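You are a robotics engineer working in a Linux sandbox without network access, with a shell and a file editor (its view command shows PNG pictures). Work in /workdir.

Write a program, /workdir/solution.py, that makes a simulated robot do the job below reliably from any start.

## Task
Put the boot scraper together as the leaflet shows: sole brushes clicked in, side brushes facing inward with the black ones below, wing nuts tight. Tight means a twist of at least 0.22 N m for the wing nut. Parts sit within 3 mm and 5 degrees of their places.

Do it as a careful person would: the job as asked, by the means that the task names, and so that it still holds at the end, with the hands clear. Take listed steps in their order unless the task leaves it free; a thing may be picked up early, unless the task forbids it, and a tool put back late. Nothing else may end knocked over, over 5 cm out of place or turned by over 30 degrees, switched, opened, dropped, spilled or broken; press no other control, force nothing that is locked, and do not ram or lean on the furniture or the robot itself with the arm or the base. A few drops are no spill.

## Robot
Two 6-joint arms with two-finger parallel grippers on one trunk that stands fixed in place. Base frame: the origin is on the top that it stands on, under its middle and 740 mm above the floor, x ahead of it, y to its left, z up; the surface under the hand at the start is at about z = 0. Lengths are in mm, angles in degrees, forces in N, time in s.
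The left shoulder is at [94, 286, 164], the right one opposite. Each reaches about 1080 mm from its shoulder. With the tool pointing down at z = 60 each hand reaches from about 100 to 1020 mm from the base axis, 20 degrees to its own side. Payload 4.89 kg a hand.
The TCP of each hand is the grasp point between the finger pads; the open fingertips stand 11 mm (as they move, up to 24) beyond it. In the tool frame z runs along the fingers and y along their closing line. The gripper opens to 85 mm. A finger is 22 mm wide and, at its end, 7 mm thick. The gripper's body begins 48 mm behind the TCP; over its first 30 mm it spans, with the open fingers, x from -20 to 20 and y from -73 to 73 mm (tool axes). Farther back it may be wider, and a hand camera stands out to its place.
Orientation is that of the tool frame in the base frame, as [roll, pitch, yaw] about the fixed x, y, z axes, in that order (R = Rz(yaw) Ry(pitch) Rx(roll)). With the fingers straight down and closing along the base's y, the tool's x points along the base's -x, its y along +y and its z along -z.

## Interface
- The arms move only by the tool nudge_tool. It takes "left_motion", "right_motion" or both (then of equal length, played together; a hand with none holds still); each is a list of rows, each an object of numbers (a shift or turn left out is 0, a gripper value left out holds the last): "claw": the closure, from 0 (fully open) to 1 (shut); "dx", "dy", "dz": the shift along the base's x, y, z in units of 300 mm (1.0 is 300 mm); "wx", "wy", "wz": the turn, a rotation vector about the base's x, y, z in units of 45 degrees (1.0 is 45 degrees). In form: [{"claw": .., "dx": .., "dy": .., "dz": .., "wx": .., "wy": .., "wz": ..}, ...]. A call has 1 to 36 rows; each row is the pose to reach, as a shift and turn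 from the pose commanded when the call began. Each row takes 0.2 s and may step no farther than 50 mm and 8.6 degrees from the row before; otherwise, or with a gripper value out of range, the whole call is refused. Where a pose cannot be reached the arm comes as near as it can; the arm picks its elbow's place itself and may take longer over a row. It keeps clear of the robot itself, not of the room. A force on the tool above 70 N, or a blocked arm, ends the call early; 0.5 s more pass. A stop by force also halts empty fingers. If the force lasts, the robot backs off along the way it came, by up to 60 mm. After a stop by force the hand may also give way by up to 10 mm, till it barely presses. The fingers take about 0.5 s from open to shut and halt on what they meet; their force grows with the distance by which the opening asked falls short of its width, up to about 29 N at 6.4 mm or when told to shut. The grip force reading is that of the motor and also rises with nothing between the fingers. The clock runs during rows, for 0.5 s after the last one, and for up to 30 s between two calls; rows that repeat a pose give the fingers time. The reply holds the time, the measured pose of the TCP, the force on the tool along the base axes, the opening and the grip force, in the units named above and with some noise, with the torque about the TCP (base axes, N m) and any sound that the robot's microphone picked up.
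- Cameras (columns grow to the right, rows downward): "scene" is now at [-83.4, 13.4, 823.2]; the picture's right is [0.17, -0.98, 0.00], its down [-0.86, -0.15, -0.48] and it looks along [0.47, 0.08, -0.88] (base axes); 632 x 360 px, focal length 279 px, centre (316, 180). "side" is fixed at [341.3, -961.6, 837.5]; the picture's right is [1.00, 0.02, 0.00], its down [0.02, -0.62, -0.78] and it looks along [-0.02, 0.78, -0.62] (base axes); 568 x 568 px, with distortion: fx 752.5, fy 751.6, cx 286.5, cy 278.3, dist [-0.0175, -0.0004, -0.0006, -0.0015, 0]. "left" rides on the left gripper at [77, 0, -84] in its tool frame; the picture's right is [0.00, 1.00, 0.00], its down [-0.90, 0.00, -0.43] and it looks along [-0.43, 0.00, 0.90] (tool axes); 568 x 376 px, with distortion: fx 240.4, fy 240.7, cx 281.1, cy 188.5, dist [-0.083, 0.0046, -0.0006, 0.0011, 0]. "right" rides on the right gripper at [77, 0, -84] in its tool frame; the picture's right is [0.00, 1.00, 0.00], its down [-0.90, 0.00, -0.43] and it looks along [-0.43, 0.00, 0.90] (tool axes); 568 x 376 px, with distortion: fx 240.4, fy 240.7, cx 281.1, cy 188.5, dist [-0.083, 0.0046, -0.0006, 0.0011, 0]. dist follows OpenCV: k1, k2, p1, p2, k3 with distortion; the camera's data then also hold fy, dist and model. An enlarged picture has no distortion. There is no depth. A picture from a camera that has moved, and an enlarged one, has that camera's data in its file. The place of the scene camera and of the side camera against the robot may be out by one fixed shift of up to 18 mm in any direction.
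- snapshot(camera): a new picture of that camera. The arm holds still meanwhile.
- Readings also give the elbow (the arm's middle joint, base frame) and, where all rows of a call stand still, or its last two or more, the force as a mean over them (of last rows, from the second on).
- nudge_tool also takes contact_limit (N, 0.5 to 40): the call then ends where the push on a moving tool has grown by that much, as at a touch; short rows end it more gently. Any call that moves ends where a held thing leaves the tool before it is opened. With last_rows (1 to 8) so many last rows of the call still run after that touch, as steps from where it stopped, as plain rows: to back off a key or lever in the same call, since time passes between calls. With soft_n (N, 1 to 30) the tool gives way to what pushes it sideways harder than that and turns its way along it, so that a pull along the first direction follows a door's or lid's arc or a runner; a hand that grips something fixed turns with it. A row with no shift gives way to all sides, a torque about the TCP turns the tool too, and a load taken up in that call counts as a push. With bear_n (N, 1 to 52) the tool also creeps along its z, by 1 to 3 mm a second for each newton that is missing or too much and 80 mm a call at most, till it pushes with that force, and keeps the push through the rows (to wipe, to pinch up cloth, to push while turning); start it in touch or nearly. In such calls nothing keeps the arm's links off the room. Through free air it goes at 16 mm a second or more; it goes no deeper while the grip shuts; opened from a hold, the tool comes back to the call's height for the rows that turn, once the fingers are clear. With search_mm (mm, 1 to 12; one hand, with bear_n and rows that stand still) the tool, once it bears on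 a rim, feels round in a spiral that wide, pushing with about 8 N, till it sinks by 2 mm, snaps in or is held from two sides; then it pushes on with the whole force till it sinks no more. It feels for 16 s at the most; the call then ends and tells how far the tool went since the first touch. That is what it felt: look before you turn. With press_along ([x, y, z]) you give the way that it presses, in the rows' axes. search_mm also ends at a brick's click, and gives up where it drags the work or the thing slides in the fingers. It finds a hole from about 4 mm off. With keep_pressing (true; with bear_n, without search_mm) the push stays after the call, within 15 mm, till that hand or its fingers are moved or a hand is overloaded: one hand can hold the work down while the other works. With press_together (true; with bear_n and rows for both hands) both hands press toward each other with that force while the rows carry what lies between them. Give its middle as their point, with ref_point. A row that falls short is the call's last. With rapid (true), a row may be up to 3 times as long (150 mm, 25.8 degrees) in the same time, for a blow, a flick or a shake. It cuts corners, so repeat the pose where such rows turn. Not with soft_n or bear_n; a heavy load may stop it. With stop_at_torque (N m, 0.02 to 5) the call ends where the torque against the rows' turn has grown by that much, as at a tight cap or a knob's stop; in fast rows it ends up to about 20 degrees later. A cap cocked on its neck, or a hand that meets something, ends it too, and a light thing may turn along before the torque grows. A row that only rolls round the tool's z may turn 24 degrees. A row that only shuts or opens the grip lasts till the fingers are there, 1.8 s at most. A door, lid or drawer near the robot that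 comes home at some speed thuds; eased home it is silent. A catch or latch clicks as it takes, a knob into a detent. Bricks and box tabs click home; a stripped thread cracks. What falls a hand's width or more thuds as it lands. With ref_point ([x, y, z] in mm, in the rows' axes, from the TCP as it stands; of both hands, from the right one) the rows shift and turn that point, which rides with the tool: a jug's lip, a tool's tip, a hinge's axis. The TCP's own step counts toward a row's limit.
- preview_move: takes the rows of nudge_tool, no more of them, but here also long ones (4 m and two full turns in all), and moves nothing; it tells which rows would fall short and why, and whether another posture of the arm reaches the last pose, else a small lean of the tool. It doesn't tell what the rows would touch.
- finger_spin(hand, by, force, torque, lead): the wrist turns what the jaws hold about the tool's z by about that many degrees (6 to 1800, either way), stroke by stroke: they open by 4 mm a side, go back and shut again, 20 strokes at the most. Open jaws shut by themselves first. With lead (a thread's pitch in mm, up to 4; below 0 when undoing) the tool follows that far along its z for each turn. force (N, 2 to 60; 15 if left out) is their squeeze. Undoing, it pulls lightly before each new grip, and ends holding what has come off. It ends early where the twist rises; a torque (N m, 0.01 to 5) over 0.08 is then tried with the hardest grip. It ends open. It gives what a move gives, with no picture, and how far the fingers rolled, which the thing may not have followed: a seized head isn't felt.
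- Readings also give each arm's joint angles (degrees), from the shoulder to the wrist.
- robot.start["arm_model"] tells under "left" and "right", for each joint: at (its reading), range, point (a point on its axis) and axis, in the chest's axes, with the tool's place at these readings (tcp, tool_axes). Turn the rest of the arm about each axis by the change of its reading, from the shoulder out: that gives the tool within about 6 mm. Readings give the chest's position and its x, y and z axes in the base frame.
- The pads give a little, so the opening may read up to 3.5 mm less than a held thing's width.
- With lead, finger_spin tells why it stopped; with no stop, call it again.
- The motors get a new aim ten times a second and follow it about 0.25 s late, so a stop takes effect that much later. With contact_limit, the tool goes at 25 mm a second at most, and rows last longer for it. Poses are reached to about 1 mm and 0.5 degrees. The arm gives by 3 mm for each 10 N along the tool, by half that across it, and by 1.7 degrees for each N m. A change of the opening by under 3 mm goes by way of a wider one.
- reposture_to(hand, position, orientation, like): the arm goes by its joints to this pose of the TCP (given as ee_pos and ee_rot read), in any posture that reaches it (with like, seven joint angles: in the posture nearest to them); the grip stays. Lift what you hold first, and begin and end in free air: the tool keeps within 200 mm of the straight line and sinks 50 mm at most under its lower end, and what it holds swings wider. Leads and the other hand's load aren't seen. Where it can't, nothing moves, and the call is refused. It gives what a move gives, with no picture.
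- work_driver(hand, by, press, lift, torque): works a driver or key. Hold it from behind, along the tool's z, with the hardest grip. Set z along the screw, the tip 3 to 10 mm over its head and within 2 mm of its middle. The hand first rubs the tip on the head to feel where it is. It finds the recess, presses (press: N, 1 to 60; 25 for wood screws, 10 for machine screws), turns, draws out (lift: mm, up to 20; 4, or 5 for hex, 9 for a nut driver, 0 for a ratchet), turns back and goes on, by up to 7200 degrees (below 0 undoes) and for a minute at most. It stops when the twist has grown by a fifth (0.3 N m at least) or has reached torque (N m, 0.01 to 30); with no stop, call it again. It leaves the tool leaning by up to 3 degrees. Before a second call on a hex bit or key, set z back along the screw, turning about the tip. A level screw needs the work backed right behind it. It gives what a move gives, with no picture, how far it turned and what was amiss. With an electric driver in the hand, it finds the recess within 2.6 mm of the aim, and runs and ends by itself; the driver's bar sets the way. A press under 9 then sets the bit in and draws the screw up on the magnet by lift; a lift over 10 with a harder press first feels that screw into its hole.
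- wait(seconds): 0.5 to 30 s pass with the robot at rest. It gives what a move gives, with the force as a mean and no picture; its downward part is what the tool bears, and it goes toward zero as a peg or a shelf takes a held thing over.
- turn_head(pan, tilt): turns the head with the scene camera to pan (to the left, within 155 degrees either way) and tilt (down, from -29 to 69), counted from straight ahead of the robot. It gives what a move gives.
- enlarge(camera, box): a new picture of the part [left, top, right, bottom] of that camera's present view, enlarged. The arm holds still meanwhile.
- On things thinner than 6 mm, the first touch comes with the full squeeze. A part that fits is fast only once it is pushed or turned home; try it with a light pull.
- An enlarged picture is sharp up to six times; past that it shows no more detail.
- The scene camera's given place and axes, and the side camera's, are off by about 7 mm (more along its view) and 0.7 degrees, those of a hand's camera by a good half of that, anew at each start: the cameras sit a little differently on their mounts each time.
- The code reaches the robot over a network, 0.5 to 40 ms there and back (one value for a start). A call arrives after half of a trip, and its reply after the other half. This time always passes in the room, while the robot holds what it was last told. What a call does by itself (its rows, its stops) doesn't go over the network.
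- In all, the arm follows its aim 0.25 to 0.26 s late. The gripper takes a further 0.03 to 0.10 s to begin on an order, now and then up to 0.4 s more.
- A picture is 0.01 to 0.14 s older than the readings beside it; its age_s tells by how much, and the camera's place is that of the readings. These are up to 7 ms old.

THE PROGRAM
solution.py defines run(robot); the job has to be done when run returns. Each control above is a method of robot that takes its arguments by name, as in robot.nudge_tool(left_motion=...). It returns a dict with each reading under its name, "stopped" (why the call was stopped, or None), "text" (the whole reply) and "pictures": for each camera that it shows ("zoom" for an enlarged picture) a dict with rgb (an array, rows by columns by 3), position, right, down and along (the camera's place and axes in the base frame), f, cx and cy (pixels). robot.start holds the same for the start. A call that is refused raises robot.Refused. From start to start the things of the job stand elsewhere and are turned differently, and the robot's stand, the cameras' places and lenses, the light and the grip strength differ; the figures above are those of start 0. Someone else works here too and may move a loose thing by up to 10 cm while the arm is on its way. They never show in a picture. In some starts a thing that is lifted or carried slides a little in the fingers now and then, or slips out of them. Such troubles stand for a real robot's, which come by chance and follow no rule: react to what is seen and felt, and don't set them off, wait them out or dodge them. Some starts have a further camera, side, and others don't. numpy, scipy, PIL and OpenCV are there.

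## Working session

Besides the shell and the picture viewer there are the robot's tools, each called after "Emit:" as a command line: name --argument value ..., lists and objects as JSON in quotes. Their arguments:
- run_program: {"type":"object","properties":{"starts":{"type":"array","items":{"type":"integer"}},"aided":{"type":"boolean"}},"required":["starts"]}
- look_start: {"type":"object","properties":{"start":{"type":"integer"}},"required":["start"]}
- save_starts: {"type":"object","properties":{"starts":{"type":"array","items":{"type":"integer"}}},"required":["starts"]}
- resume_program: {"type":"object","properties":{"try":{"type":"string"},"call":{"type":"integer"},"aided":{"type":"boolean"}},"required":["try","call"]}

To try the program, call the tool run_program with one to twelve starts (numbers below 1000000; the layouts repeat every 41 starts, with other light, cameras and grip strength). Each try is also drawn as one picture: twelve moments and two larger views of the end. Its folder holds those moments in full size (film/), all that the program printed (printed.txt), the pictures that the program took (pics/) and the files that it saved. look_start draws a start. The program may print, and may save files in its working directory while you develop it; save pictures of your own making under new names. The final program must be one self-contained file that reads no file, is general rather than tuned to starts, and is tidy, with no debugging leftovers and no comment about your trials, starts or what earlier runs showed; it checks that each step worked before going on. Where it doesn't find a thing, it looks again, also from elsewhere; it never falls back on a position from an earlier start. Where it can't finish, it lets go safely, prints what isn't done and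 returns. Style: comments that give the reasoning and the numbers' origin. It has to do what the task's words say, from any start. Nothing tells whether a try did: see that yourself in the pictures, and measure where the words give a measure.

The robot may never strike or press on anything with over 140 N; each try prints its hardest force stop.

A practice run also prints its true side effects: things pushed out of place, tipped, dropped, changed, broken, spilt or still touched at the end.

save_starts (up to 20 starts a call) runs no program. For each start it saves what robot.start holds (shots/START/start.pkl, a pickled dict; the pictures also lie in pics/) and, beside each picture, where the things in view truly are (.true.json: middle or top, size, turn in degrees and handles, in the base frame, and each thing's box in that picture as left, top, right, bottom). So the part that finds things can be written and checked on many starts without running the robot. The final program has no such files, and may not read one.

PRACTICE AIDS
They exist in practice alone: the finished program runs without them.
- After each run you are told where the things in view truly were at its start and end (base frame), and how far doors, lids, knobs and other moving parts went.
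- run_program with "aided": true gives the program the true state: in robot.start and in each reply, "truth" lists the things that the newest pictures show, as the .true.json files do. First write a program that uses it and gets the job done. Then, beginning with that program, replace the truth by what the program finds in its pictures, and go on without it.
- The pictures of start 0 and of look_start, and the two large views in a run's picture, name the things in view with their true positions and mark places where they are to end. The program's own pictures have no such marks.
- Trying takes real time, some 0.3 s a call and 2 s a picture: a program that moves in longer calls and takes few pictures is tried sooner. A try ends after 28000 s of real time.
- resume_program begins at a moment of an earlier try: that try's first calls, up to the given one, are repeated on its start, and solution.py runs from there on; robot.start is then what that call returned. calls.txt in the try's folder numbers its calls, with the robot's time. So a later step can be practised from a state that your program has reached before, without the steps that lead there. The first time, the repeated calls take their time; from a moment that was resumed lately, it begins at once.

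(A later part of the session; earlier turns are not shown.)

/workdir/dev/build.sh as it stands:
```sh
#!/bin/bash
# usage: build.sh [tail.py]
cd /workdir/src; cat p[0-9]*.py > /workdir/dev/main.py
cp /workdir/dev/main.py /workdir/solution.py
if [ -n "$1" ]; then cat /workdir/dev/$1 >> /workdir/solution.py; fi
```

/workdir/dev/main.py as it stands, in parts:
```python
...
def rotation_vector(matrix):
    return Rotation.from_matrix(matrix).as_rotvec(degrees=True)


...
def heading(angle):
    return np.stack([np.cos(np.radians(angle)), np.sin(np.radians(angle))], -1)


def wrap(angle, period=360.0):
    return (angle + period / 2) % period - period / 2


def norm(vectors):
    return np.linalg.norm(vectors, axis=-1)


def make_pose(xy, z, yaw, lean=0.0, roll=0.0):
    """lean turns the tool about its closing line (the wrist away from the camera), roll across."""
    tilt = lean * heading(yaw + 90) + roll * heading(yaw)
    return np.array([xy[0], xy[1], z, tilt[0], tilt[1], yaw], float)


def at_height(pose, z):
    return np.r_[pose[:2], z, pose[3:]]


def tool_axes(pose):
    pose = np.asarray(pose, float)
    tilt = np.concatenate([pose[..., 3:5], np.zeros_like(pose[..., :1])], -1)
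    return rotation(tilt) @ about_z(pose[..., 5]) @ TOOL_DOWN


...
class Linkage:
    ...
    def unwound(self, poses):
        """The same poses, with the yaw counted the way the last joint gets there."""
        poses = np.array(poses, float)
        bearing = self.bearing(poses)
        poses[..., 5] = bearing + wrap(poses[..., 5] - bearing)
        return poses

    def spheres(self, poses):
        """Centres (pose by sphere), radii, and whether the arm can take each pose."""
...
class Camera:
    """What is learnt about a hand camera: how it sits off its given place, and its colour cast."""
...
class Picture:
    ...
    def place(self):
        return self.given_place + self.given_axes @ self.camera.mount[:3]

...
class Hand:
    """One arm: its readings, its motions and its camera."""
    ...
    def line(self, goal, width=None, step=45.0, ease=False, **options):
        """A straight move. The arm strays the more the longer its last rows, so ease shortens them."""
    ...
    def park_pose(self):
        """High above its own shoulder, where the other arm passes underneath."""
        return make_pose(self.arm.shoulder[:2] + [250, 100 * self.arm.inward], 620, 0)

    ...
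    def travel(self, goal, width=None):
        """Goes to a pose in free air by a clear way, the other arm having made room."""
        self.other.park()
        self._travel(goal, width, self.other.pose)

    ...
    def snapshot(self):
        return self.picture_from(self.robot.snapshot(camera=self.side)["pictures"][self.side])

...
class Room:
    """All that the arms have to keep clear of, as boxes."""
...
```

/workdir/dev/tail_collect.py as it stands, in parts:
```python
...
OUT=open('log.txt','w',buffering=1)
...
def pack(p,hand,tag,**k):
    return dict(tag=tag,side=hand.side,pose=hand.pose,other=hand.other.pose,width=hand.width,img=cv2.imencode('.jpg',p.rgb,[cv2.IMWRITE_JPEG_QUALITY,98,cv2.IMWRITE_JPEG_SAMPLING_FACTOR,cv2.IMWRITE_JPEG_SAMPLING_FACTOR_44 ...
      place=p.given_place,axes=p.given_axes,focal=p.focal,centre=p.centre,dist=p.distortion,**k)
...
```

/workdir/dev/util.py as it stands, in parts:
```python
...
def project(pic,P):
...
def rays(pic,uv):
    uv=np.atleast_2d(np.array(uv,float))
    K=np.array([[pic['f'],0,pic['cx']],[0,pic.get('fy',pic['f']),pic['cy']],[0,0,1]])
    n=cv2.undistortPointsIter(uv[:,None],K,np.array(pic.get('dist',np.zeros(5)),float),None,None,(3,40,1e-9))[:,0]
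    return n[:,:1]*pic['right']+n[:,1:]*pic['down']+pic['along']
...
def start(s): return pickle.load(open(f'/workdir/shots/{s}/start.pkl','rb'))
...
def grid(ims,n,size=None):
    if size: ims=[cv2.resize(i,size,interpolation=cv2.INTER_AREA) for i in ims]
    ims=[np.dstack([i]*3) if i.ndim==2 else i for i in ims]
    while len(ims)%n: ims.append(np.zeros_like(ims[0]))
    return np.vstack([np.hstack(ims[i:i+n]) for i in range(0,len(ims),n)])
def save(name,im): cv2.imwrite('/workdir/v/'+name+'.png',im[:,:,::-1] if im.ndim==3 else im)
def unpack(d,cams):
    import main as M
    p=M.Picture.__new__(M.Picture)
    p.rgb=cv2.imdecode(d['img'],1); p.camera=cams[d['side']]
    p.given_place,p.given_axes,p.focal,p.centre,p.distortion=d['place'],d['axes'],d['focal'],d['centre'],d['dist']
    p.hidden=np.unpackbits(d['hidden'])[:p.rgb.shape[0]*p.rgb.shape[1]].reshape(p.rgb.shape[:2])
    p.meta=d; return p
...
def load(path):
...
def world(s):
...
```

View /workdir/v/a.png

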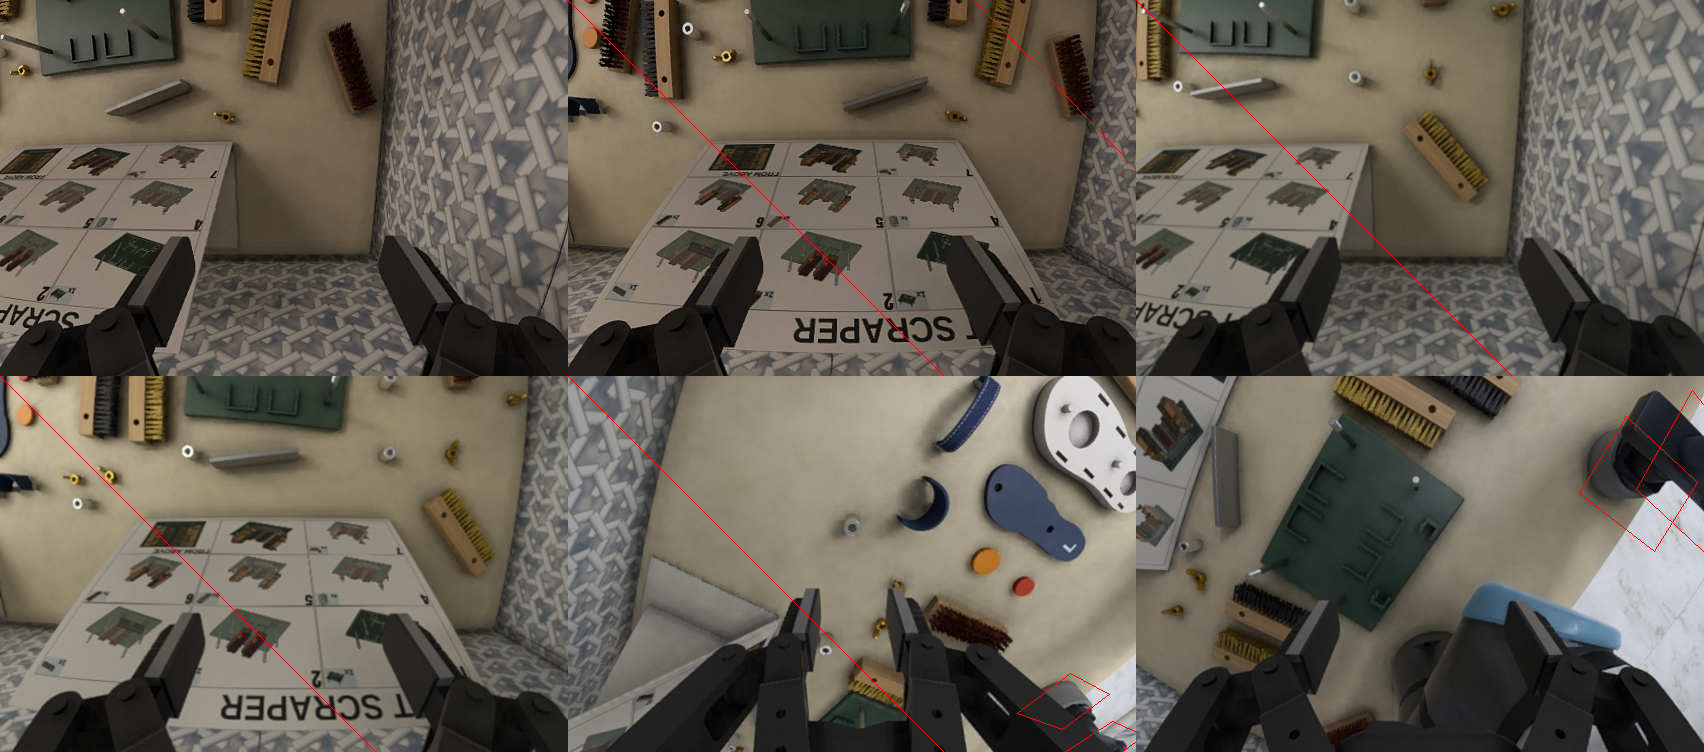

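View /workdir/runs/013_start3/film.png

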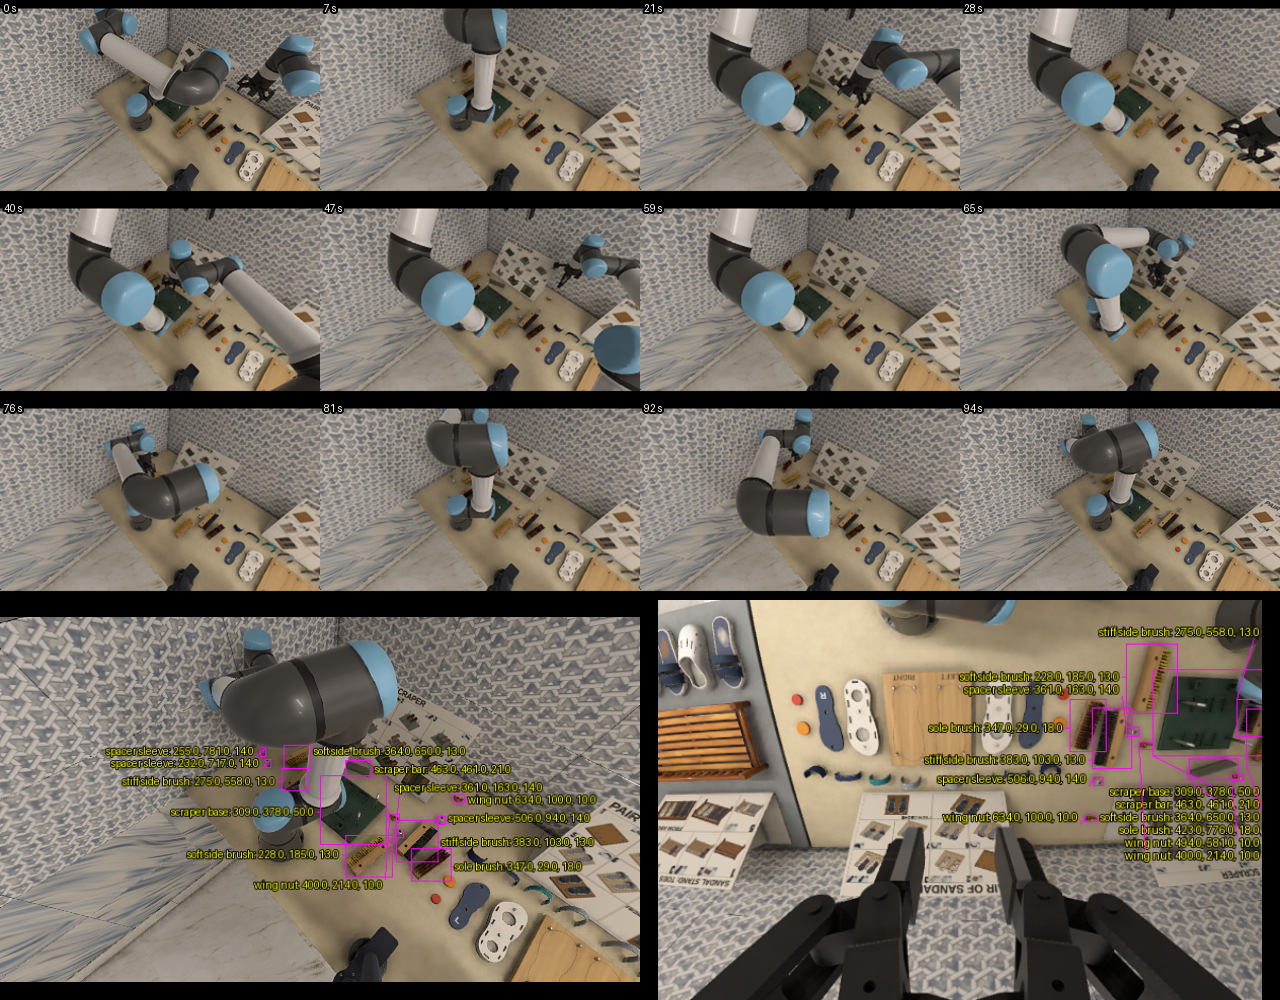

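```bash
cd /workdir/dev; sed -n '1,/^def run/p' tail_collect.py | sed '$d' > spy.py; cat spy.py > tail_prev.py; cat >> tail_prev.py <<'E'
def prev(h,poses):
    poses=np.atleast_2d(poses)
    shifts=(poses[:,:3]-h.aim[:3])/300; turns=rotation_vector(tool_axes(poses)@tool_axes(h.aim).T)/45
    rows=[dict(zip(("dx","dy","dz","wx","wy","wz"),r.tolist())) for r in np.c_[shifts,turns]]
    r=h.robot.preview_move(**{h.side+'_motion':rows}); return r
def run(robot):
    D=[]; R_=[]
    room=Room(); L,R=Hand(robot,'left',room),Hand(robot,'right',room); L.other,R.other=R,L
    room.corner=np.array([736.,836.])
    print(robot.start['arm_model'],file=OUT)
    R.travel(make_pose((400,-150),350,0))
    for z,lean,yaw in ((400,70,160),(620,70,160)):
        R.line(R.arm.unwound(make_pose((400,-150),z,0,0)))
        R.line(R.arm.unwound(make_pose((300,-150),z,0,45))); R.line(R.arm.unwound(make_pose((300,-150),z,-20,60))); D.append(pack(R.snapshot(),R,'mast')); print(R.pose,file=OUT)
    R.line(make_pose((400,-150),400,0))
    R.travel(make_pose((330,200),260,60))
    t0=time.time()
    for x in range(140,341,40):
        for y in range(200,521,40):
            p=R.arm.unwound(make_pose((x,y),55,90)); r=prev(R,[at_height(p,260),p]); R_.append(('right',p,r['text']))
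    print(r.keys(),time.time()-t0,file=OUT)
    L.travel(make_pose((400,420),260,0))
    for x in range(100,301,25):
        for y in range(140,701,40):
          for yaw in (-90,0):
            p=make_pose((x,y),55,yaw); p=L.arm.unwound(p)
            mid=np.r_[L.arm.shoulder[:2]+330*heading(np.degrees(np.arctan2(y-420,x-60))),260,0,0,p[5]]
            r=prev(L,[mid,at_height(p,260),p]); R_.append(('left',p,r['text']))
    pickle.dump(dict(pics=D,truth=[],prev=R_),open('data.pkl','wb'))
E
./build.sh tail_prev.py
```

```text
(no output)
```

Emit:
run_program --starts '[3]'

```text
start 3: the program ran to its end; ended at 31 s after 339 calls; force stops 0; side effects: none; picture: runs/016_start3/film.png
truly, at the start (base frame, mm): scraper base middle [309.0, 378.0, 50.0], turned -88.0 degrees; scraper bar middle [463.0, 461.0, 21.0], turned -72.0 degrees; stiff side brush middle [275.0, 558.0, 13.0], turned -92.0 degrees; soft side brush middle [364.0, 650.0, 13.0], turned -101.0 degrees; stiff side brush middle [383.0, 103.0, 13.0], turned -91.0 degrees; soft side brush middle [228.0, 185.0, 13.0], turned 85.0 degrees; spacer sleeve middle [255.0, 781.0, 14.0], turned 41.0 degrees; spacer sleeve middle [232.0, 717.0, 14.0], turned 131.0 degrees; spacer sleeve middle [361.0, 163.0, 14.0], turned 44.0 degrees; spacer sleeve middle [506.0, 94.0, 14.0], turned -9.0 degrees; sole brush middle [423.0, 776.0, 18.0], turned -68.0 degrees; sole brush middle [347.0, 29.0, 18.0], turned -101.0 degrees; wing nut middle [494.0, 581.0, 10.0], turned -108.0 degrees; wing nut middle [123.0, 612.0, 10.0], turned -24.0 degrees; wing nut middle [400.0, 214.0, 10.0], turned 106.0 degrees; wing nut middle [634.0, 100.0, 10.0], turned -83.0 degrees
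truly, at the end (base frame, mm): scraper base middle [309.0, 378.0, 50.0], turned -88.0 degrees; scraper bar middle [463.0, 461.0, 21.0], turned -72.0 degrees; stiff side brush middle [275.0, 558.0, 13.0], turned -92.0 degrees; soft side brush middle [364.0, 650.0, 13.0], turned -101.0 degrees; stiff side brush middle [383.0, 103.0, 13.0], turned -91.0 degrees; soft side brush middle [228.0, 185.0, 13.0], turned 85.0 degrees; spacer sleeve middle [255.0, 781.0, 14.0], turned 41.0 degrees; spacer sleeve middle [232.0, 717.0, 14.0], turned 131.0 degrees; spacer sleeve middle [361.0, 163.0, 14.0], turned 44.0 degrees; spacer sleeve middle [506.0, 94.0, 14.0], turned -9.0 degrees; sole brush middle [423.0, 776.0, 18.0], turned -68.0 degrees; sole brush middle [347.0, 29.0, 18.0], turned -101.0 degrees; wing nut middle [494.0, 581.0, 10.0], turned -108.0 degrees; wing nut middle [123.0, 612.0, 10.0], turned -24.0 degrees; wing nut middle [400.0, 214.0, 10.0], turned 106.0 degrees; wing nut middle [634.0, 100.0, 10.0], turned -83.0 degrees
```

```bash
cd /workdir/dev; cut -c1-1500 ../runs/016_start3/log.txt; cat > t9.py <<'E'
from util import *
import main as M,re,collections
D=pickle.load(open('../runs/016_start3/data.pkl','rb'))
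cams={'left':M.Camera(),'right':M.Camera()}; ims=[]
for d in D['pics']:
    p=unpack(d,cams); im=p.rgb.copy()
    for z in range(0,901,100):
        u=p.project(np.array([[-145,-65,z],[25,-65,z],[25,65,z],[-145,65,z]]))
        if np.abs(u).max()<1000: cv2.polylines(im,[u.astype(np.int32)],True,(255,0,0),1)
    ims.append(im)
save('a',cv2.resize(grid(ims,2),None,fx=1.5,fy=1.5))
C=collections.Counter(re.sub(r'-?[\d.]+','#',t) for _,_,t in D['prev'])
for k,n in C.most_common(8): print(n,k[:600])
E
python3 t9.py
```

```text
{'left': {'at': [-102.05, -39.24, 0.0, 120.87, 81.62, 90.0, -102.05], 'range': [[-170.0, 170.0], [-95.0, 112.0], [0.0, 0.0], [2.0, 164.0], [-66.0, 273.0], [-170.0, 170.0], [-175.0, 175.0]], 'point': [[60.0, 420.0, 0.0], [195.0, 448.8, 0.0], [195.0, 448.8, 0.0], [123.0, 158.5, 329.2], [42.0, 537.8, 386.3], [166.2, 564.3, 386.3], [145.3, 662.1, 286.3]], 'axis': [[0.0, 0.0, -1.0], [-0.978, -0.2087, 0.0], [0.0, 0.0, 0.0], [-0.978, -0.2087, 0.0], [0.978, 0.2087, 0.0], [-0.2087, 0.978, -0.0001], [-0.0001, 0.0001, 1.0]], 'slides': [False, False, False, False, False, False, False], 'tcp': [145.4, 662.1, 144.2], 'tool_axes': [[-1.0, 0.0, -0.0001], [0.0, 1.0, -0.0001], [0.0001, -0.0001, -1.0]]}, 'right': {'at': [34.87, 14.79, 0.0, 82.39, 97.19, 90.0, 34.87], 'range': [[-170.0, 170.0], [-95.0, 112.0], [0.0, 0.0], [2.0, 164.0], [-66.0, 273.0], [-170.0, 170.0], [-175.0, 175.0]], 'point': [[60.0, -420.0, 0.0], [-18.9, -306.8, 0.0], [-18.9, -306.8, 0.0], [145.0, -352.2, 410.9], [464.1, -129.9, 361.9], [391.5, -25.7, 361.9], [473.5, 31.5, 261.9]], 'axis': [[0.0, 0.0, 1.0], [-0.5717, 0.8204, 0.0], [0.0, 0.0, 0.0], [-0.5717, 0.8204, 0.0], [0.5717, -0.8204, 0.0], [-0.8204, -0.5717, 0.0001], [-0.0001, 0.0, -1.0]], 'slides': [False, False, False, False, False, False, False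], 'tcp': [473.5, 31.5, 119.8], 'tool_axes': [[-1.0, 0.0, 0.0001], [0.0, 1.0, 0.0], [-0.0001, 0.0, -1.0]]}}
[ 300.3        -150.1         400.2          20.58574447   56.46469031
  -19.91570296]
[ 300.2        -149.9         619.7          20.64669074   56.23007314
  -19.93047555]
dict_keys(['stopped', 'text', 'right hand would fall short', 'pictures']) 10.044246196746826
147 every row is in reach
64 left hand would fall short: row # (row #: the arm would meet the robot's body; short by # mm and # degrees; no clear posture reaches the last pose from here; it does with the tool turned by [#, #, #] degrees about the base axes)
22 left hand would fall short: row #, # (row #: the arm would meet the robot's body; short by # mm and # degrees; no clear posture reaches the last pose from here)
13 left hand would fall short: row #, # (row #: the arm can't take that pose from this posture; short by # mm and # degrees; no clear posture reaches the last pose from here)
12 left hand would fall short: row #, #, # (row #: joint # at its end (# is at the shoulder); short by # mm and # degrees; another posture of the arm reaches the last pose)
9 left hand would fall short: row #, # (row #: the arm would meet the robot's body; short by # mm and # degrees; no clear posture reaches the last pose from here; it does with the tool turned by [#, #, #] degrees about the base axes)
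7 right hand would fall short: row #, # (row #: the arm would meet the other arm; short by # mm and # degrees; no clear posture reaches the last pose from here)
7 right hand would fall short: row #, # (row #: joint # at its end (# is at the shoulder); short by # mm and # degrees; no clear posture reaches the last pose from here)
```

View /workdir/v/a.png

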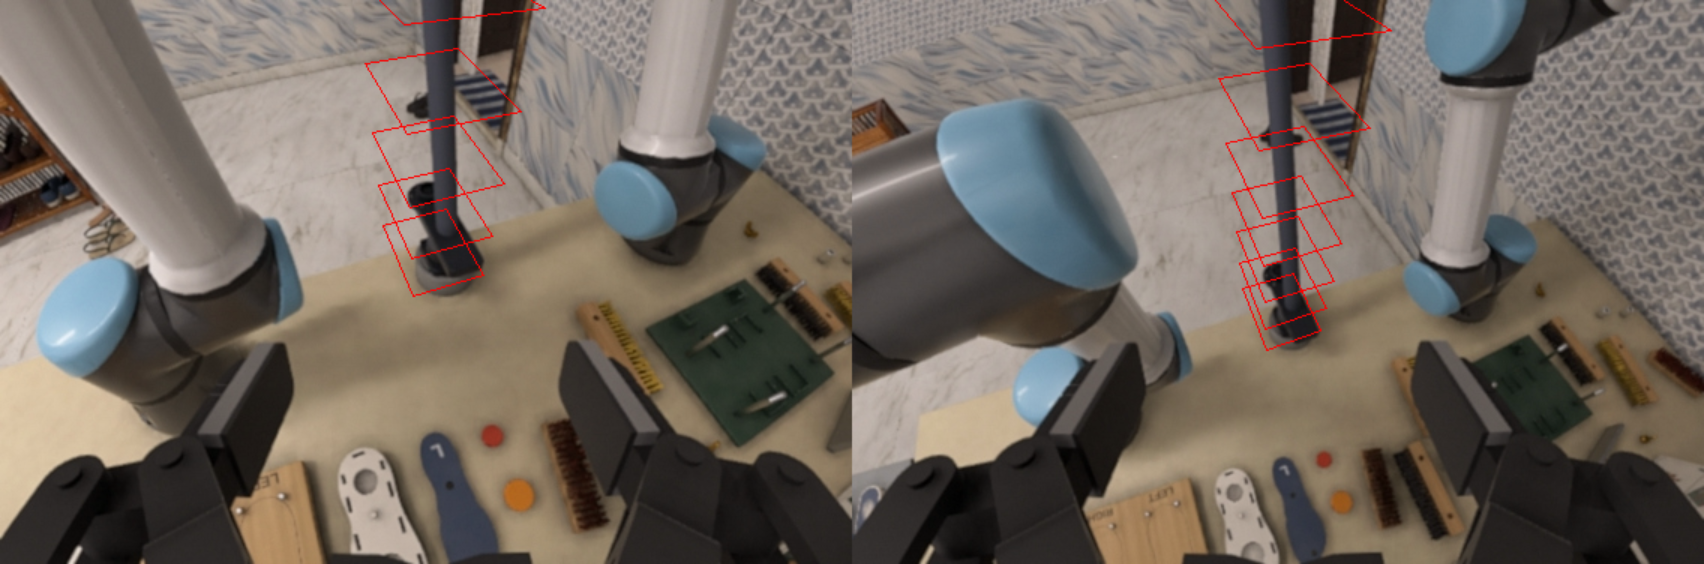

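```bash
cd /workdir/dev; cat > t9.py <<'E'
from util import *
import main as M,re,collections
np.set_printoptions(precision=0,suppress=True)
D=pickle.load(open('../runs/016_start3/data.pkl','rb'))
cams={'left':M.Camera(),'right':M.Camera()}
for d,px in zip(D['pics'],([(420,5),(458,5),(428,120),(455,120),(433,225),(457,225)],[(1258-852,5),(1288-852,5),(1272-852,160),(1294-852,160),(1282-852,290),(1297-852,290)])):
    p=unpack(d,cams); r=p.rays(np.array(px)/1.5); print(p.place, p.place-r*(p.place[1]/r[:,1:2]))
for s in (0,1,2,3,4): print(start(s)['pictures']['scene']['position'],start(s)['head pan, tilt'])
room,H=world(3); H={h.side:h for h in H}
def code(t):
    if t.startswith('every'): return '.'
    m=re.search(r'row (\d): ([^;]*); short by (\d+)',t); w=m.group(2)
    return 'B' if 'body' in w else 'O' if 'other arm' in w else 'J' if 'joint' in w else 'P'
for side,yaws in (('right',[90]),('left',[-90,0])):
  for yaw in yaws:
    G={(int(p[0]),int(p[1])):(p,t) for s,p,t in D['prev'] if s==side and abs(M.wrap(p[5]-yaw))<1}
    xs=sorted({k[0] for k in G}); ys=sorted({k[1] for k in G}); print(side,yaw,ys); h=H[side]
    for x in xs:
        row=[]
        for y in ys:
            p,t=G[x,y]; c,r,able=h.arm.spheres(p); c=c[0]
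            s=(np.linalg.norm(c[29:,None]-c[:16],axis=-1)-r[29:,None]-r[:16]).min()
            o,orr,_=h.other.arm.spheres(h.other.park_pose()); g=(np.linalg.norm(c[6:,None]-o[0],axis=-1)-r[6:,None]-orr).min()
            m=(np.linalg.norm(c[:,:2]-[-50,0],axis=1)-r-17).min()
            row.append('%s%4.0f/%4.0f'%(code(t),min(s,g,999),min(m,999)))
        print(x,' '.join(row))
print({t for _,_,t in D['prev'] if 'joint' in t}.pop())
E
python3 t9.py
```

```text
[ 333. -162.  509.] [[-118.    0.  368.]
 [ -16.    0.  396.]
 [ -87.    0.  240.]
 [  -4.    0.  287.]
 [ -56.    0.   68.]
 [  29.    0.  151.]]
[ 333. -162.  728.] [[-170.    0.  571.]
 [ -70.    0.  599.]
 [-119.    0.  371.]
 [ -33.    0.  431.]
 [ -57.    0.   85.]
 [  13.    0.  186.]]
[-83.  13. 823.] [10.0, 61.3]Traceback (most recent call last):
  File "/workdir/dev/t9.py", line 8, in <module>
    for s in (0,1,2,3,4): print(start(s)['pictures']['scene']['position'],start(s)['head pan, tilt'])
                                                                          ~~~~~~~~^^^^^^^^^^^^^^^^^^
KeyError: 'head pan, tilt'
```

```bash
cd /workdir/dev; sed -i "s/,start(s)\['head pan, tilt'\])/,start(s)['pictures']['scene']['along']*100)/" t9.py; python3 t9.py | tail -n +13
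```

```text
[-83.  13. 823.] [ 47.   8. -88.]
[  94.  -16. 1055.] [ 29.  28. -92.]
[  38.   89. 1066.] [ 31.   3. -95.]
[-102.   61.  830.] [ 38.  40. -84.]
[  52. -240.  906.] [ 33.  54. -77.]
right 90 [200, 240, 280, 320, 360, 400, 440, 480, 520]
140 O -26/ 108 O -45/  84 O -59/  61 O -57/  39 O -51/  18 O -50/   0 O -50/ -13 J -20/ -15 J  -6/ -12
180 O   4/ 105 O -24/  83 O -32/  62 O -26/  43 O -19/  25 O -13/  11 J -13/   3 J   6/   5 J  32/   6
220 .  30/ 103 O  11/  84 O   6/  66 O  12/  49 .  19/  35 .  23/  25 J  26/  21 J  39/  27 J  62/  24
260 .  63/ 104 .  48/  87 .  45/  72 .  51/  58 .  57/  48 .  61/  41 J  65/  40 J  76/  47 J  90/  41
300 .  98/ 107 .  87/  93 .  84/  81 .  91/  70 .  95/  62 . 100/  58 J 104/  60 J 113/  61 J 120/  56
340 . 135/ 114 . 126/ 102 . 124/  92 . 129/  84 . 134/  79 J 139/  77 J 144/  80 J 139/  73 J 136/  67
left -90 [140, 180, 220, 260, 300, 340, 380, 420, 460, 500, 540, 580, 620, 660, 700]
100 .  79/ 130 .  46/ 155 B  17/ 183 B -31/ 208 B -79/ 157 B -89/ 120 P -91/   4 B -89/  53 J -91/ 247 J -89/ 306 J -79/ 353 J -29/ 304 J  18/ 247 J  46/ 242 J  79/ 270
125 .  82/ 145 .  50/ 174 B  22/ 200 B -21/ 206 B -73/ 160 B -92/  49 P -79/ -57 B -86/  53 J -79/ 236 J -92/ 299 J -88/ 335 J -20/ 247 J  22/ 207 J  50/ 226 J  82/ 265
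150 .  87/ 163 .  56/ 192 .  28/ 212 B  -6/ 206 B -47/ 187 P -81/ -21 B -92/ -56 B -89/  53 B -92/ 209 J -81/ 302 J -60/ 233 J  -6/ 175 J  28/ 178 J  56/ 217 J  87/ 265
175 .  93/ 182 .  65/ 209 .  36/ 210 B  12/ 207 B -28/ 195 B -68/  56 P -80/ -52 B -86/  53 B -80/ 188 J -71/ 182 J -32/ 124 J  11/ 123 J  36/ 164 J  65/ 218 J  93/ 269
200 . 101/ 201 .  75/ 215 .  46/ 208 B  23/ 207 B  -3/ 199 B -35/ 121 B -66/ -35 B -87/ -67 B -75/   1 B -44/  26 J  -8/  55 J  23/ 107 J  46/ 168 J  75/ 226 J 101/ 278
225 . 110/ 214 .  85/ 212 .  59/ 207 .  35/ 208 B  18/ 202 B  -3/ 146 B -17/  42 B -30/ -64 B -28/ -32 B  -9/   4 B  18/  60 .  35/ 124 .  59/ 186 .  85/ 241 . 110/ 290
250 . 121/ 217 .  96/ 210 .  73/ 206 .  50/ 208 .  31/ 204 B  19/ 151 B  13/  76 B  11/   5 B  13/   6 B  19/  53 .  31/ 106 .  50/ 158 .  73/ 211 .  96/ 260 . 121/ 305
275 . 132/ 214 . 108/ 209 .  86/ 206 .  66/ 208 .  48/ 196 .  35/ 153 B  27/ 101 B  25/  58 B  27/  55 .  35/  93 .  48/ 143 .  66/ 192 .  86/ 238 . 108/ 281 . 132/ 321
300 . 144/ 212 . 121/ 208 . 100/ 206 .  83/ 209 .  67/ 190 .  54/ 159 .  46/ 125 .  43/ 101 .  46/ 102 .  54/ 130 .  67/ 174 .  83/ 219 . 100/ 261 . 121/ 302 . 144/ 338
left 0 [140, 180, 220, 260, 300, 340, 380, 420, 460, 500, 540, 580, 620, 660, 700]
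100 .  79/ 112 .  46/ 148 B   7/ 184 B -63/ 208 P -79/ 157 P -89/ 120 P -91/   4 B -89/  53 B -91/ 247 P -89/ 306 P -79/ 353 B -24/ 304 B  18/ 247 .  46/ 242 .  79/ 270
125 .  82/ 124 .  50/ 159 B   9/ 195 B -56/ 206 B -73/ 160 P -92/  49 P -79/ -57 B -86/  53 B -79/ 236 P -92/ 299 B -76/ 335 B -17/ 247 B  22/ 207 .  50/ 226 .  82/ 265
150 .  87/ 139 .  56/ 171 B  16/ 206 B -42/ 206 B -64/ 187 P -81/ -21 B -92/ -56 B -89/  53 B -92/ 209 B -81/ 302 B -51/ 233 B  -3/ 175 .  28/ 178 .  56/ 217 .  87/ 265
175 .  93/ 156 .  65/ 186 .  27/ 210 B -24/ 207 B -59/ 195 B -60/  56 B -80/ -52 B -86/  53 B -80/ 188 B -60/ 182 B -27/ 124 B  13/ 123 .  36/ 164 .  65/ 218 .  93/ 269
200 . 101/ 175 .  75/ 202 .  41/ 208 B  -4/ 207 B -37/ 199 B -71/ 121 B -67/ -35 B -70/ -67 B -59/   1 B -39/  26 B  -5/  55 B  23/ 107 .  46/ 168 .  75/ 226 . 101/ 278
225 . 110/ 194 .  85/ 212 .  57/ 207 .  18/ 208 B -12/ 202 B -39/ 146 B -44/  42 B -37/ -64 B -23/ -32 B  -6/   4 B  18/  60 .  35/ 124 .  59/ 186 .  85/ 241 . 110/ 290
250 . 121/ 215 .  96/ 210 .  73/ 206 .  40/ 208 B  13/ 204 B  -9/ 151 B -17/  76 B  -8/   5 B   8/   6 B  19/  53 .  31/ 106 .  50/ 158 .  73/ 211 .  96/ 260 . 121/ 305
275 . 132/ 214 . 108/ 209 .  86/ 206 .  63/ 208 .  39/ 196 .  20/ 153 B  12/ 101 B  17/  58 B  27/  55 .  35/  93 .  48/ 143 .  66/ 192 .  86/ 238 . 108/ 281 . 132/ 321
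300 . 144/ 212 . 121/ 208 . 100/ 206 .  83/ 209 .  64/ 190 .  48/ 159 .  40/ 125 .  43/ 101 .  46/ 102 .  54/ 130 .  67/ 174 .  83/ 219 . 100/ 261 . 121/ 302 . 144/ 338
left hand would fall short: row 2, 3 (row 2: joint 6 at its end (1 is at the shoulder); short by 126.0 mm and 0.0 degrees; no clear posture reaches the last pose from here)
```

```bash
cd /workdir/runs; for r in 010 011; do echo == $r; sed -n '/^def run/,$p' ${r}_start0/solution.py; done; cut -c1-230 011_start0/log.txt | grep -v exact | sed -n '1,200p' | awk 'NR%1==0' | tail -62
```

```text
== 010
def run(robot):
    A=Arm(robot,'right')
    A.go([330,50,200],Rdown(100))
    def put(xy,yaw,sy,to):
        off=pick(A,xy,yaw,2+24.3,34)
        A.tr('wing nut',np.array(xy))
        R=Rdown(to); P=C+B@[95,sy,0]-R@off
        A.go(P+[0,0,170],R); A.exact(P+[0,0,100.5+26.3+3],R); A.b('over'); A.tr('wing nut',P,(220,200,345,330))
        for n,f in ((6,2),(6,3),(4,4)):
            A.still(n,bear_n=f); A.b('bear %d'%f)
        A.tr('wing nut',P,(220,200,345,330))
        return P
    P=put([442,101],128,65,120)
    for k in range(16):
        A.send([[0,0,0,0,0,-22.5*i] for i in range(1,9)],bear_n=3,stop_at_torque=.3); A.b('turn')
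        stopped=A.r['stopped']
        if k in (0,1,4) or stopped: A.tr('wing nut',P,(220,200,345,330))
        if stopped: break
        A.still(claw=cl(50))
        A.send([[0,0,0,0,0,22.5*i] for i in range(1,9)]); A.b('back')
        p=A.pose()[0]; A.exact(np.r_[P[:2],p[2]],Rdown(120))
        A.still(claw=1); A.b('shut')
    A.still(3); A.b('still')
    A.still(claw=cl(50)); A.up(60); A.tr('wing nut',P)
    A.go([400,-100,200],Rdown(0))
    P=put([547,-215],-31,-35,90)
    A.r=robot.finger_spin(hand='right',by=720,force=15,torque=.3,lead=1.25); A.b('spin'); A.tr('wing nut',P,(220,200,345,330))
    A.r=robot.finger_spin(hand='right',by=1800,force=15,torque=.3,lead=1.25); A.b('spin'); A.tr('wing nut',P,(220,200,345,330))
    A.cmd=A.pose(); A.up(60)
== 011
def run(robot):
    A=Arm(robot,'right')
    A.go([330,50,200],Rdown(100))
    def put(xy,yaw,sy,to):
        off=pick(A,xy,yaw,3+24.3,34)
        R=Rdown(to); P=C+B@[95,sy,0]-R@off
        A.go(P+[0,0,170],R); A.exact(P+[0,0,100.5+27.3+3],R); A.b('over'); A.tr('wing nut',P,(220,200,345,330))
        A.still(10,bear_n=2.5); A.b('bear')
        return P
    P=put([442,101],128,65,120)
    z0=A.pose()[0][2]
    for k in range(16):
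        A.send([[0,0,-.625*i/8,0,0,-22.5*i] for i in range(1,9)],stop_at_torque=.1,**(dict(bear_n=3) if k==0 else dict(soft_n=2) if k%2 else {})); A.b('turn %d'%k)
        if A.r['stopped']: break
        if k in (0,1,2): A.tr('wing nut',P,(220,200,345,330))
        if k%2: P=A.pose()[0]
        A.still(claw=cl(50))
        A.send([[0,0,0,0,0,22.5*i] for i in range(1,9)])
        A.exact(np.r_[P[:2],z0-.625*(k+1)],Rdown(120))
        A.still(claw=1)
    A.still(3); A.b('still'); A.tr('wing nut',P,(220,200,345,330))
    for i in range(30):
        A.send([[0,0,0,0,0,-4]]*4); A.b('step')
        if i%4==3: A.tr('wing nut',P,(220,200,345,330))
        if abs(A.r['right_moment'][2])>.75 or 'heard' in A.r['text']: break
    A.tr('wing nut',P,(220,200,345,330)); A.tr('scraper base',P,(0,0,568,376))
    A.still(claw=cl(50)); A.b('open'); A.up(60); A.tr('wing nut',P)
shut 184.6 [442.3, 100.8, 26.6] [179.6, 0.1, -52.0] F [0.4, -0.1, -0.2] M [0.01, 0.0, -0.03] w 16.9 28.9 []
up 186.0 [441.3, 99.6, 166.8] [179.6, 0.1, -52.0] F [0.4, -0.3, -0.7] M [-0.01, 0.0, -0.02] w 16.9 28.7 []
over 190.7 [328.0, 28.9, 131.4] [-180.0, -0.2, -59.8] F [0.1, 0.3, 0.1] M [0.01, 0.0, -0.03] w 16.9 28.9 []
   truth {'name': 'wing nut', 'centre': [328.0, 29.0, 115.0], 'yaw': 121.0, 'tilt': 1, 'foot_top_z': [105.0, 126.0]}
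bear 193.2 [327.7, 28.6, 126.5] [-179.9, 0.2, -59.8] F [0.2, -1.3, 2.2] M [-0.06, 0.04, 0.02] w 16.9 28.5 []
turn 0 195.6 [327.2, 29.8, 125.8] [-179.8, 0.0, 120.3] F [-3.9, 3.7, 0.9] M [0.08, 0.01, 0.05] w 16.9 28.9 []
   truth {'name': 'wing nut', 'centre': [327.0, 29.0, 109.0], 'yaw': -59.0, 'tilt': 0, 'foot_top_z': [99.0, 120.0]}
turn 1 205.5 [327.4, 29.2, 124.8] [180.0, -0.1, 119.5] F [0.0, 4.3, 0.4] M [0.05, 0.0, 0.04] w 16.7 28.8 []
   truth {'name': 'wing nut', 'centre': [327.0, 29.0, 109.0], 'yaw': 121.0, 'tilt': 0, 'foot_top_z': [98.0, 119.0]}
turn 2 214.6 [327.3, 29.4, 125.1] [179.8, 0.3, 120.0] F [2.8, -3.3, -0.1] M [-0.08, 0.01, 0.03] w 16.8 29.2 []
   truth {'name': 'wing nut', 'centre': [327.0, 29.0, 108.0], 'yaw': -58.0, 'tilt': 0, 'foot_top_z': [98.0, 118.0]}
turn 3 223.2 [327.2, 29.2, 123.1] [-179.9, -0.2, 119.9] F [0.3, -0.2, 0.3] M [0.01, -0.02, 0.0] w 16.9 29.0 []
turn 4 230.9 [327.4, 29.0, 124.1] [179.6, 0.1, 120.1] F [3.9, 1.5, -0.2] M [0.01, -0.02, 0.03] w 17.0 28.8 []
turn 5 239.8 [327.4, 28.7, 123.1] [179.9, 0.2, 119.7] F [-0.3, 0.0, -0.3] M [0.0, -0.01, 0.04] w 16.9 28.1 []
turn 6 247.0 [327.4, 28.9, 122.4] [-179.9, 0.0, 120.1] F [0.2, -0.2, -0.5] M [0.0, 0.01, -0.01] w 16.9 28.6 []
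turn 7 254.3 [327.1, 29.3, 121.3] [179.9, -0.2, 119.7] F [0.7, 4.2, -0.5] M [0.04, 0.0, 0.06] w 16.9 28.7 []
turn 8 261.8 [327.2, 28.9, 120.9] [179.8, 0.3, 120.2] F [3.4, 1.8, -0.5] M [0.0, 0.0, 0.02] w 16.6 29.0 []
turn 9 270.2 [327.4, 28.8, 119.9] [179.9, 0.3, 120.0] F [-1.2, -0.6, 0.3] M [0.0, 0.02, -0.05] w 16.9 28.8 []
turn 10 279.6 [327.1, 29.3, 119.9] [-179.9, -0.1, 151.4] F [-0.4, -0.5, -0.1] M [0.0, 0.0, -0.04] w 15.7 28.6 ['stopped in row 8 (right hand): the torque grew by the amount asked; the commanded pose is now the measured one']
still 280.7 [327.1, 29.3, 119.9] [-179.9, 0.0, 151.4] F [0.9, -0.5, 0.4] M [-0.05, -0.03, -0.03] w 15.7 28.8 []
   truth {'name': 'wing nut', 'centre': [327.0, 29.0, 103.0], 'yaw': -6.0, 'tilt': 0, 'foot_top_z': [93.0, 114.0]}
step 282.1 [327.1, 29.3, 119.8] [-179.9, 0.0, 147.6] F [0.1, 0.9, 1.0] M [0.02, 0.04, 0.05] w 15.7 28.5 []
step 284.2 [327.1, 29.3, 119.8] [-179.9, 0.0, 143.5] F [0.2, 0.0, 0.0] M [-0.01, 0.01, 0.09] w 15.7 28.6 []
step 285.5 [327.3, 29.1, 119.9] [-179.9, 0.0, 139.4] F [-0.2, -0.7, 0.3] M [-0.01, 0.0, 0.11] w 15.7 28.5 []
step 286.8 [327.3, 29.1, 119.9] [-179.9, 0.0, 135.6] F [0.3, 1.0, -0.5] M [-0.03, 0.05, 0.05] w 15.7 28.8 []
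   truth {'name': 'wing nut', 'centre': [327.0, 29.0, 103.0], 'yaw': -21.0, 'tilt': 0, 'foot_top_z': [93.0, 114.0]}
step 288.2 [327.3, 29.1, 119.9] [-179.9, 0.0, 131.5] F [1.1, 0.0, -0.5] M [0.02, -0.06, 0.1] w 15.7 28.8 []
step 289.5 [327.3, 29.2, 119.9] [-179.7, 0.2, 127.5] F [-0.1, -3.5, 0.2] M [-0.07, 0.05, 0.06] w 16.3 28.9 []
step 290.8 [327.3, 29.3, 120.0] [-179.6, 0.2, 123.5] F [-0.6, -4.0, -0.5] M [-0.05, 0.03, 0.1] w 16.3 28.9 []
step 292.1 [327.3, 29.2, 120.0] [-179.7, 0.0, 119.6] F [1.2, -0.7, -0.1] M [-0.06, 0.05, 0.07] w 16.3 29.3 []
   truth {'name': 'wing nut', 'centre': [327.0, 29.0, 103.0], 'yaw': -35.0, 'tilt': 0, 'foot_top_z': [93.0, 114.0]}
step 294.2 [327.3, 29.2, 120.0] [-179.7, 0.0, 115.7] F [0.5, 0.0, -0.1] M [0.01, 0.03, 0.11] w 16.3 28.7 []
step 295.6 [327.3, 29.2, 119.9] [-179.9, 0.0, 111.7] F [3.3, 1.1, 0.5] M [0.05, 0.0, 0.16] w 16.3 28.8 []
step 296.9 [327.2, 29.2, 119.9] [-180.0, 0.0, 107.7] F [4.2, 1.2, -0.9] M [-0.03, -0.07, 0.17] w 16.3 28.4 []
step 298.2 [327.2, 29.1, 119.9] [179.8, 0.0, 103.6] F [3.3, 0.1, -0.3] M [0.03, 0.03, 0.2] w 16.3 28.5 []
   truth {'name': 'wing nut', 'centre': [327.0, 29.0, 103.0], 'yaw': -50.0, 'tilt': 0, 'foot_top_z': [93.0, 114.0]}
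step 299.6 [327.2, 29.1, 119.9] [179.9, 0.0, 99.7] F [3.7, 0.9, -0.1] M [0.03, -0.19, 0.23] w 16.3 29.2 []
step 300.9 [327.3, 29.1, 119.9] [179.9, 0.0, 95.8] F [0.0, 0.0, 0.1] M [-0.09, -0.1, 0.22] w 16.3 28.7 []
step 302.2 [327.3, 29.1, 119.9] [179.9, 0.1, 91.9] F [0.6, -1.4, 0.1] M [0.04, 0.14, 0.21] w 16.3 28.3 []
step 303.5 [327.3, 29.1, 119.9] [179.9, 0.1, 88.0] F [1.0, 0.9, 0.3] M [0.05, 0.11, 0.27] w 16.3 28.5 []
   truth {'name': 'wing nut', 'centre': [327.0, 29.0, 103.0], 'yaw': -65.0, 'tilt': 0, 'foot_top_z': [93.0, 113.0]}
step 304.9 [327.3, 29.1, 119.9] [179.9, 0.1, 84.0] F [1.5, 0.3, 0.2] M [0.09, 0.13, 0.26] w 16.3 28.6 []
step 306.2 [327.3, 29.1, 119.9] [179.9, 0.1, 79.9] F [-0.3, 0.8, 0.7] M [0.11, 0.07, 0.3] w 16.5 28.6 []
step 308.3 [327.3, 29.0, 119.9] [179.8, 0.1, 76.0] F [-0.6, 0.2, -0.3] M [-0.14, -0.12, 0.36] w 16.5 28.8 []
step 309.6 [327.4, 29.1, 119.9] [179.9, 0.2, 72.0] F [-2.9, -0.9, -0.2] M [0.06, 0.11, 0.45] w 16.5 28.8 []
   truth {'name': 'wing nut', 'centre': [327.0, 29.0, 103.0], 'yaw': -79.0, 'tilt': 0, 'foot_top_z': [93.0, 113.0]}
step 311.0 [327.4, 29.1, 119.9] [179.9, 0.2, 68.3] F [-0.2, 0.6, 0.2] M [-0.23, -0.13, 0.55] w 16.5 28.6 []
step 312.3 [327.4, 29.0, 119.9] [179.9, 0.2, 64.2] F [-0.5, -0.4, 0.0] M [0.09, 0.08, 0.43] w 16.7 29.0 []
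step 313.6 [327.3, 29.0, 119.8] [179.8, 0.1, 60.3] F [1.9, 0.6, 0.9] M [0.27, -0.02, 0.61] w 16.7 28.9 []
step 314.9 [327.3, 29.0, 119.8] [179.7, 0.1, 56.5] F [-0.4, -1.8, -0.3] M [0.0, 0.05, 0.51] w 17.2 28.8 []
   truth {'name': 'wing nut', 'centre': [327.0, 29.0, 103.0], 'yaw': -93.0, 'tilt': 0, 'foot_top_z': [93.0, 113.0]}
step 316.3 [327.3, 28.9, 119.8] [-180.0, -0.1, 52.7] F [0.8, 3.1, -0.1] M [-0.27, -0.03, 0.75] w 17.2 28.9 []
step 317.6 [327.5, 28.7, 119.7] [-179.5, 0.0, 50.0] F [-3.0, 7.6, -1.7] M [0.01, -0.07, 0.91] w 17.6 28.7 []
   truth {'name': 'wing nut', 'centre': [327.0, 29.0, 103.0], 'yaw': -99.0, 'tilt': 0, 'foot_top_z': [93.0, 113.0]}
   truth {'name': 'scraper base', 'centre': [263.0, 124.0, 50.0], 'yaw': -90.0, 'tilt': 0, 'foot_top_z': [0.0, 101.0]}
open 319.7 [327.2, 28.8, 118.3] [-179.5, -0.1, 48.8] F [-0.5, 1.0, -1.1] M [-0.02, 0.02, -0.04] w 50.3 0.0 []
   truth {'name': 'wing nut', 'centre': [327.0, 29.0, 103.0], 'yaw': -99.0, 'tilt': 0, 'foot_top_z': [93.0, 113.0]}
```

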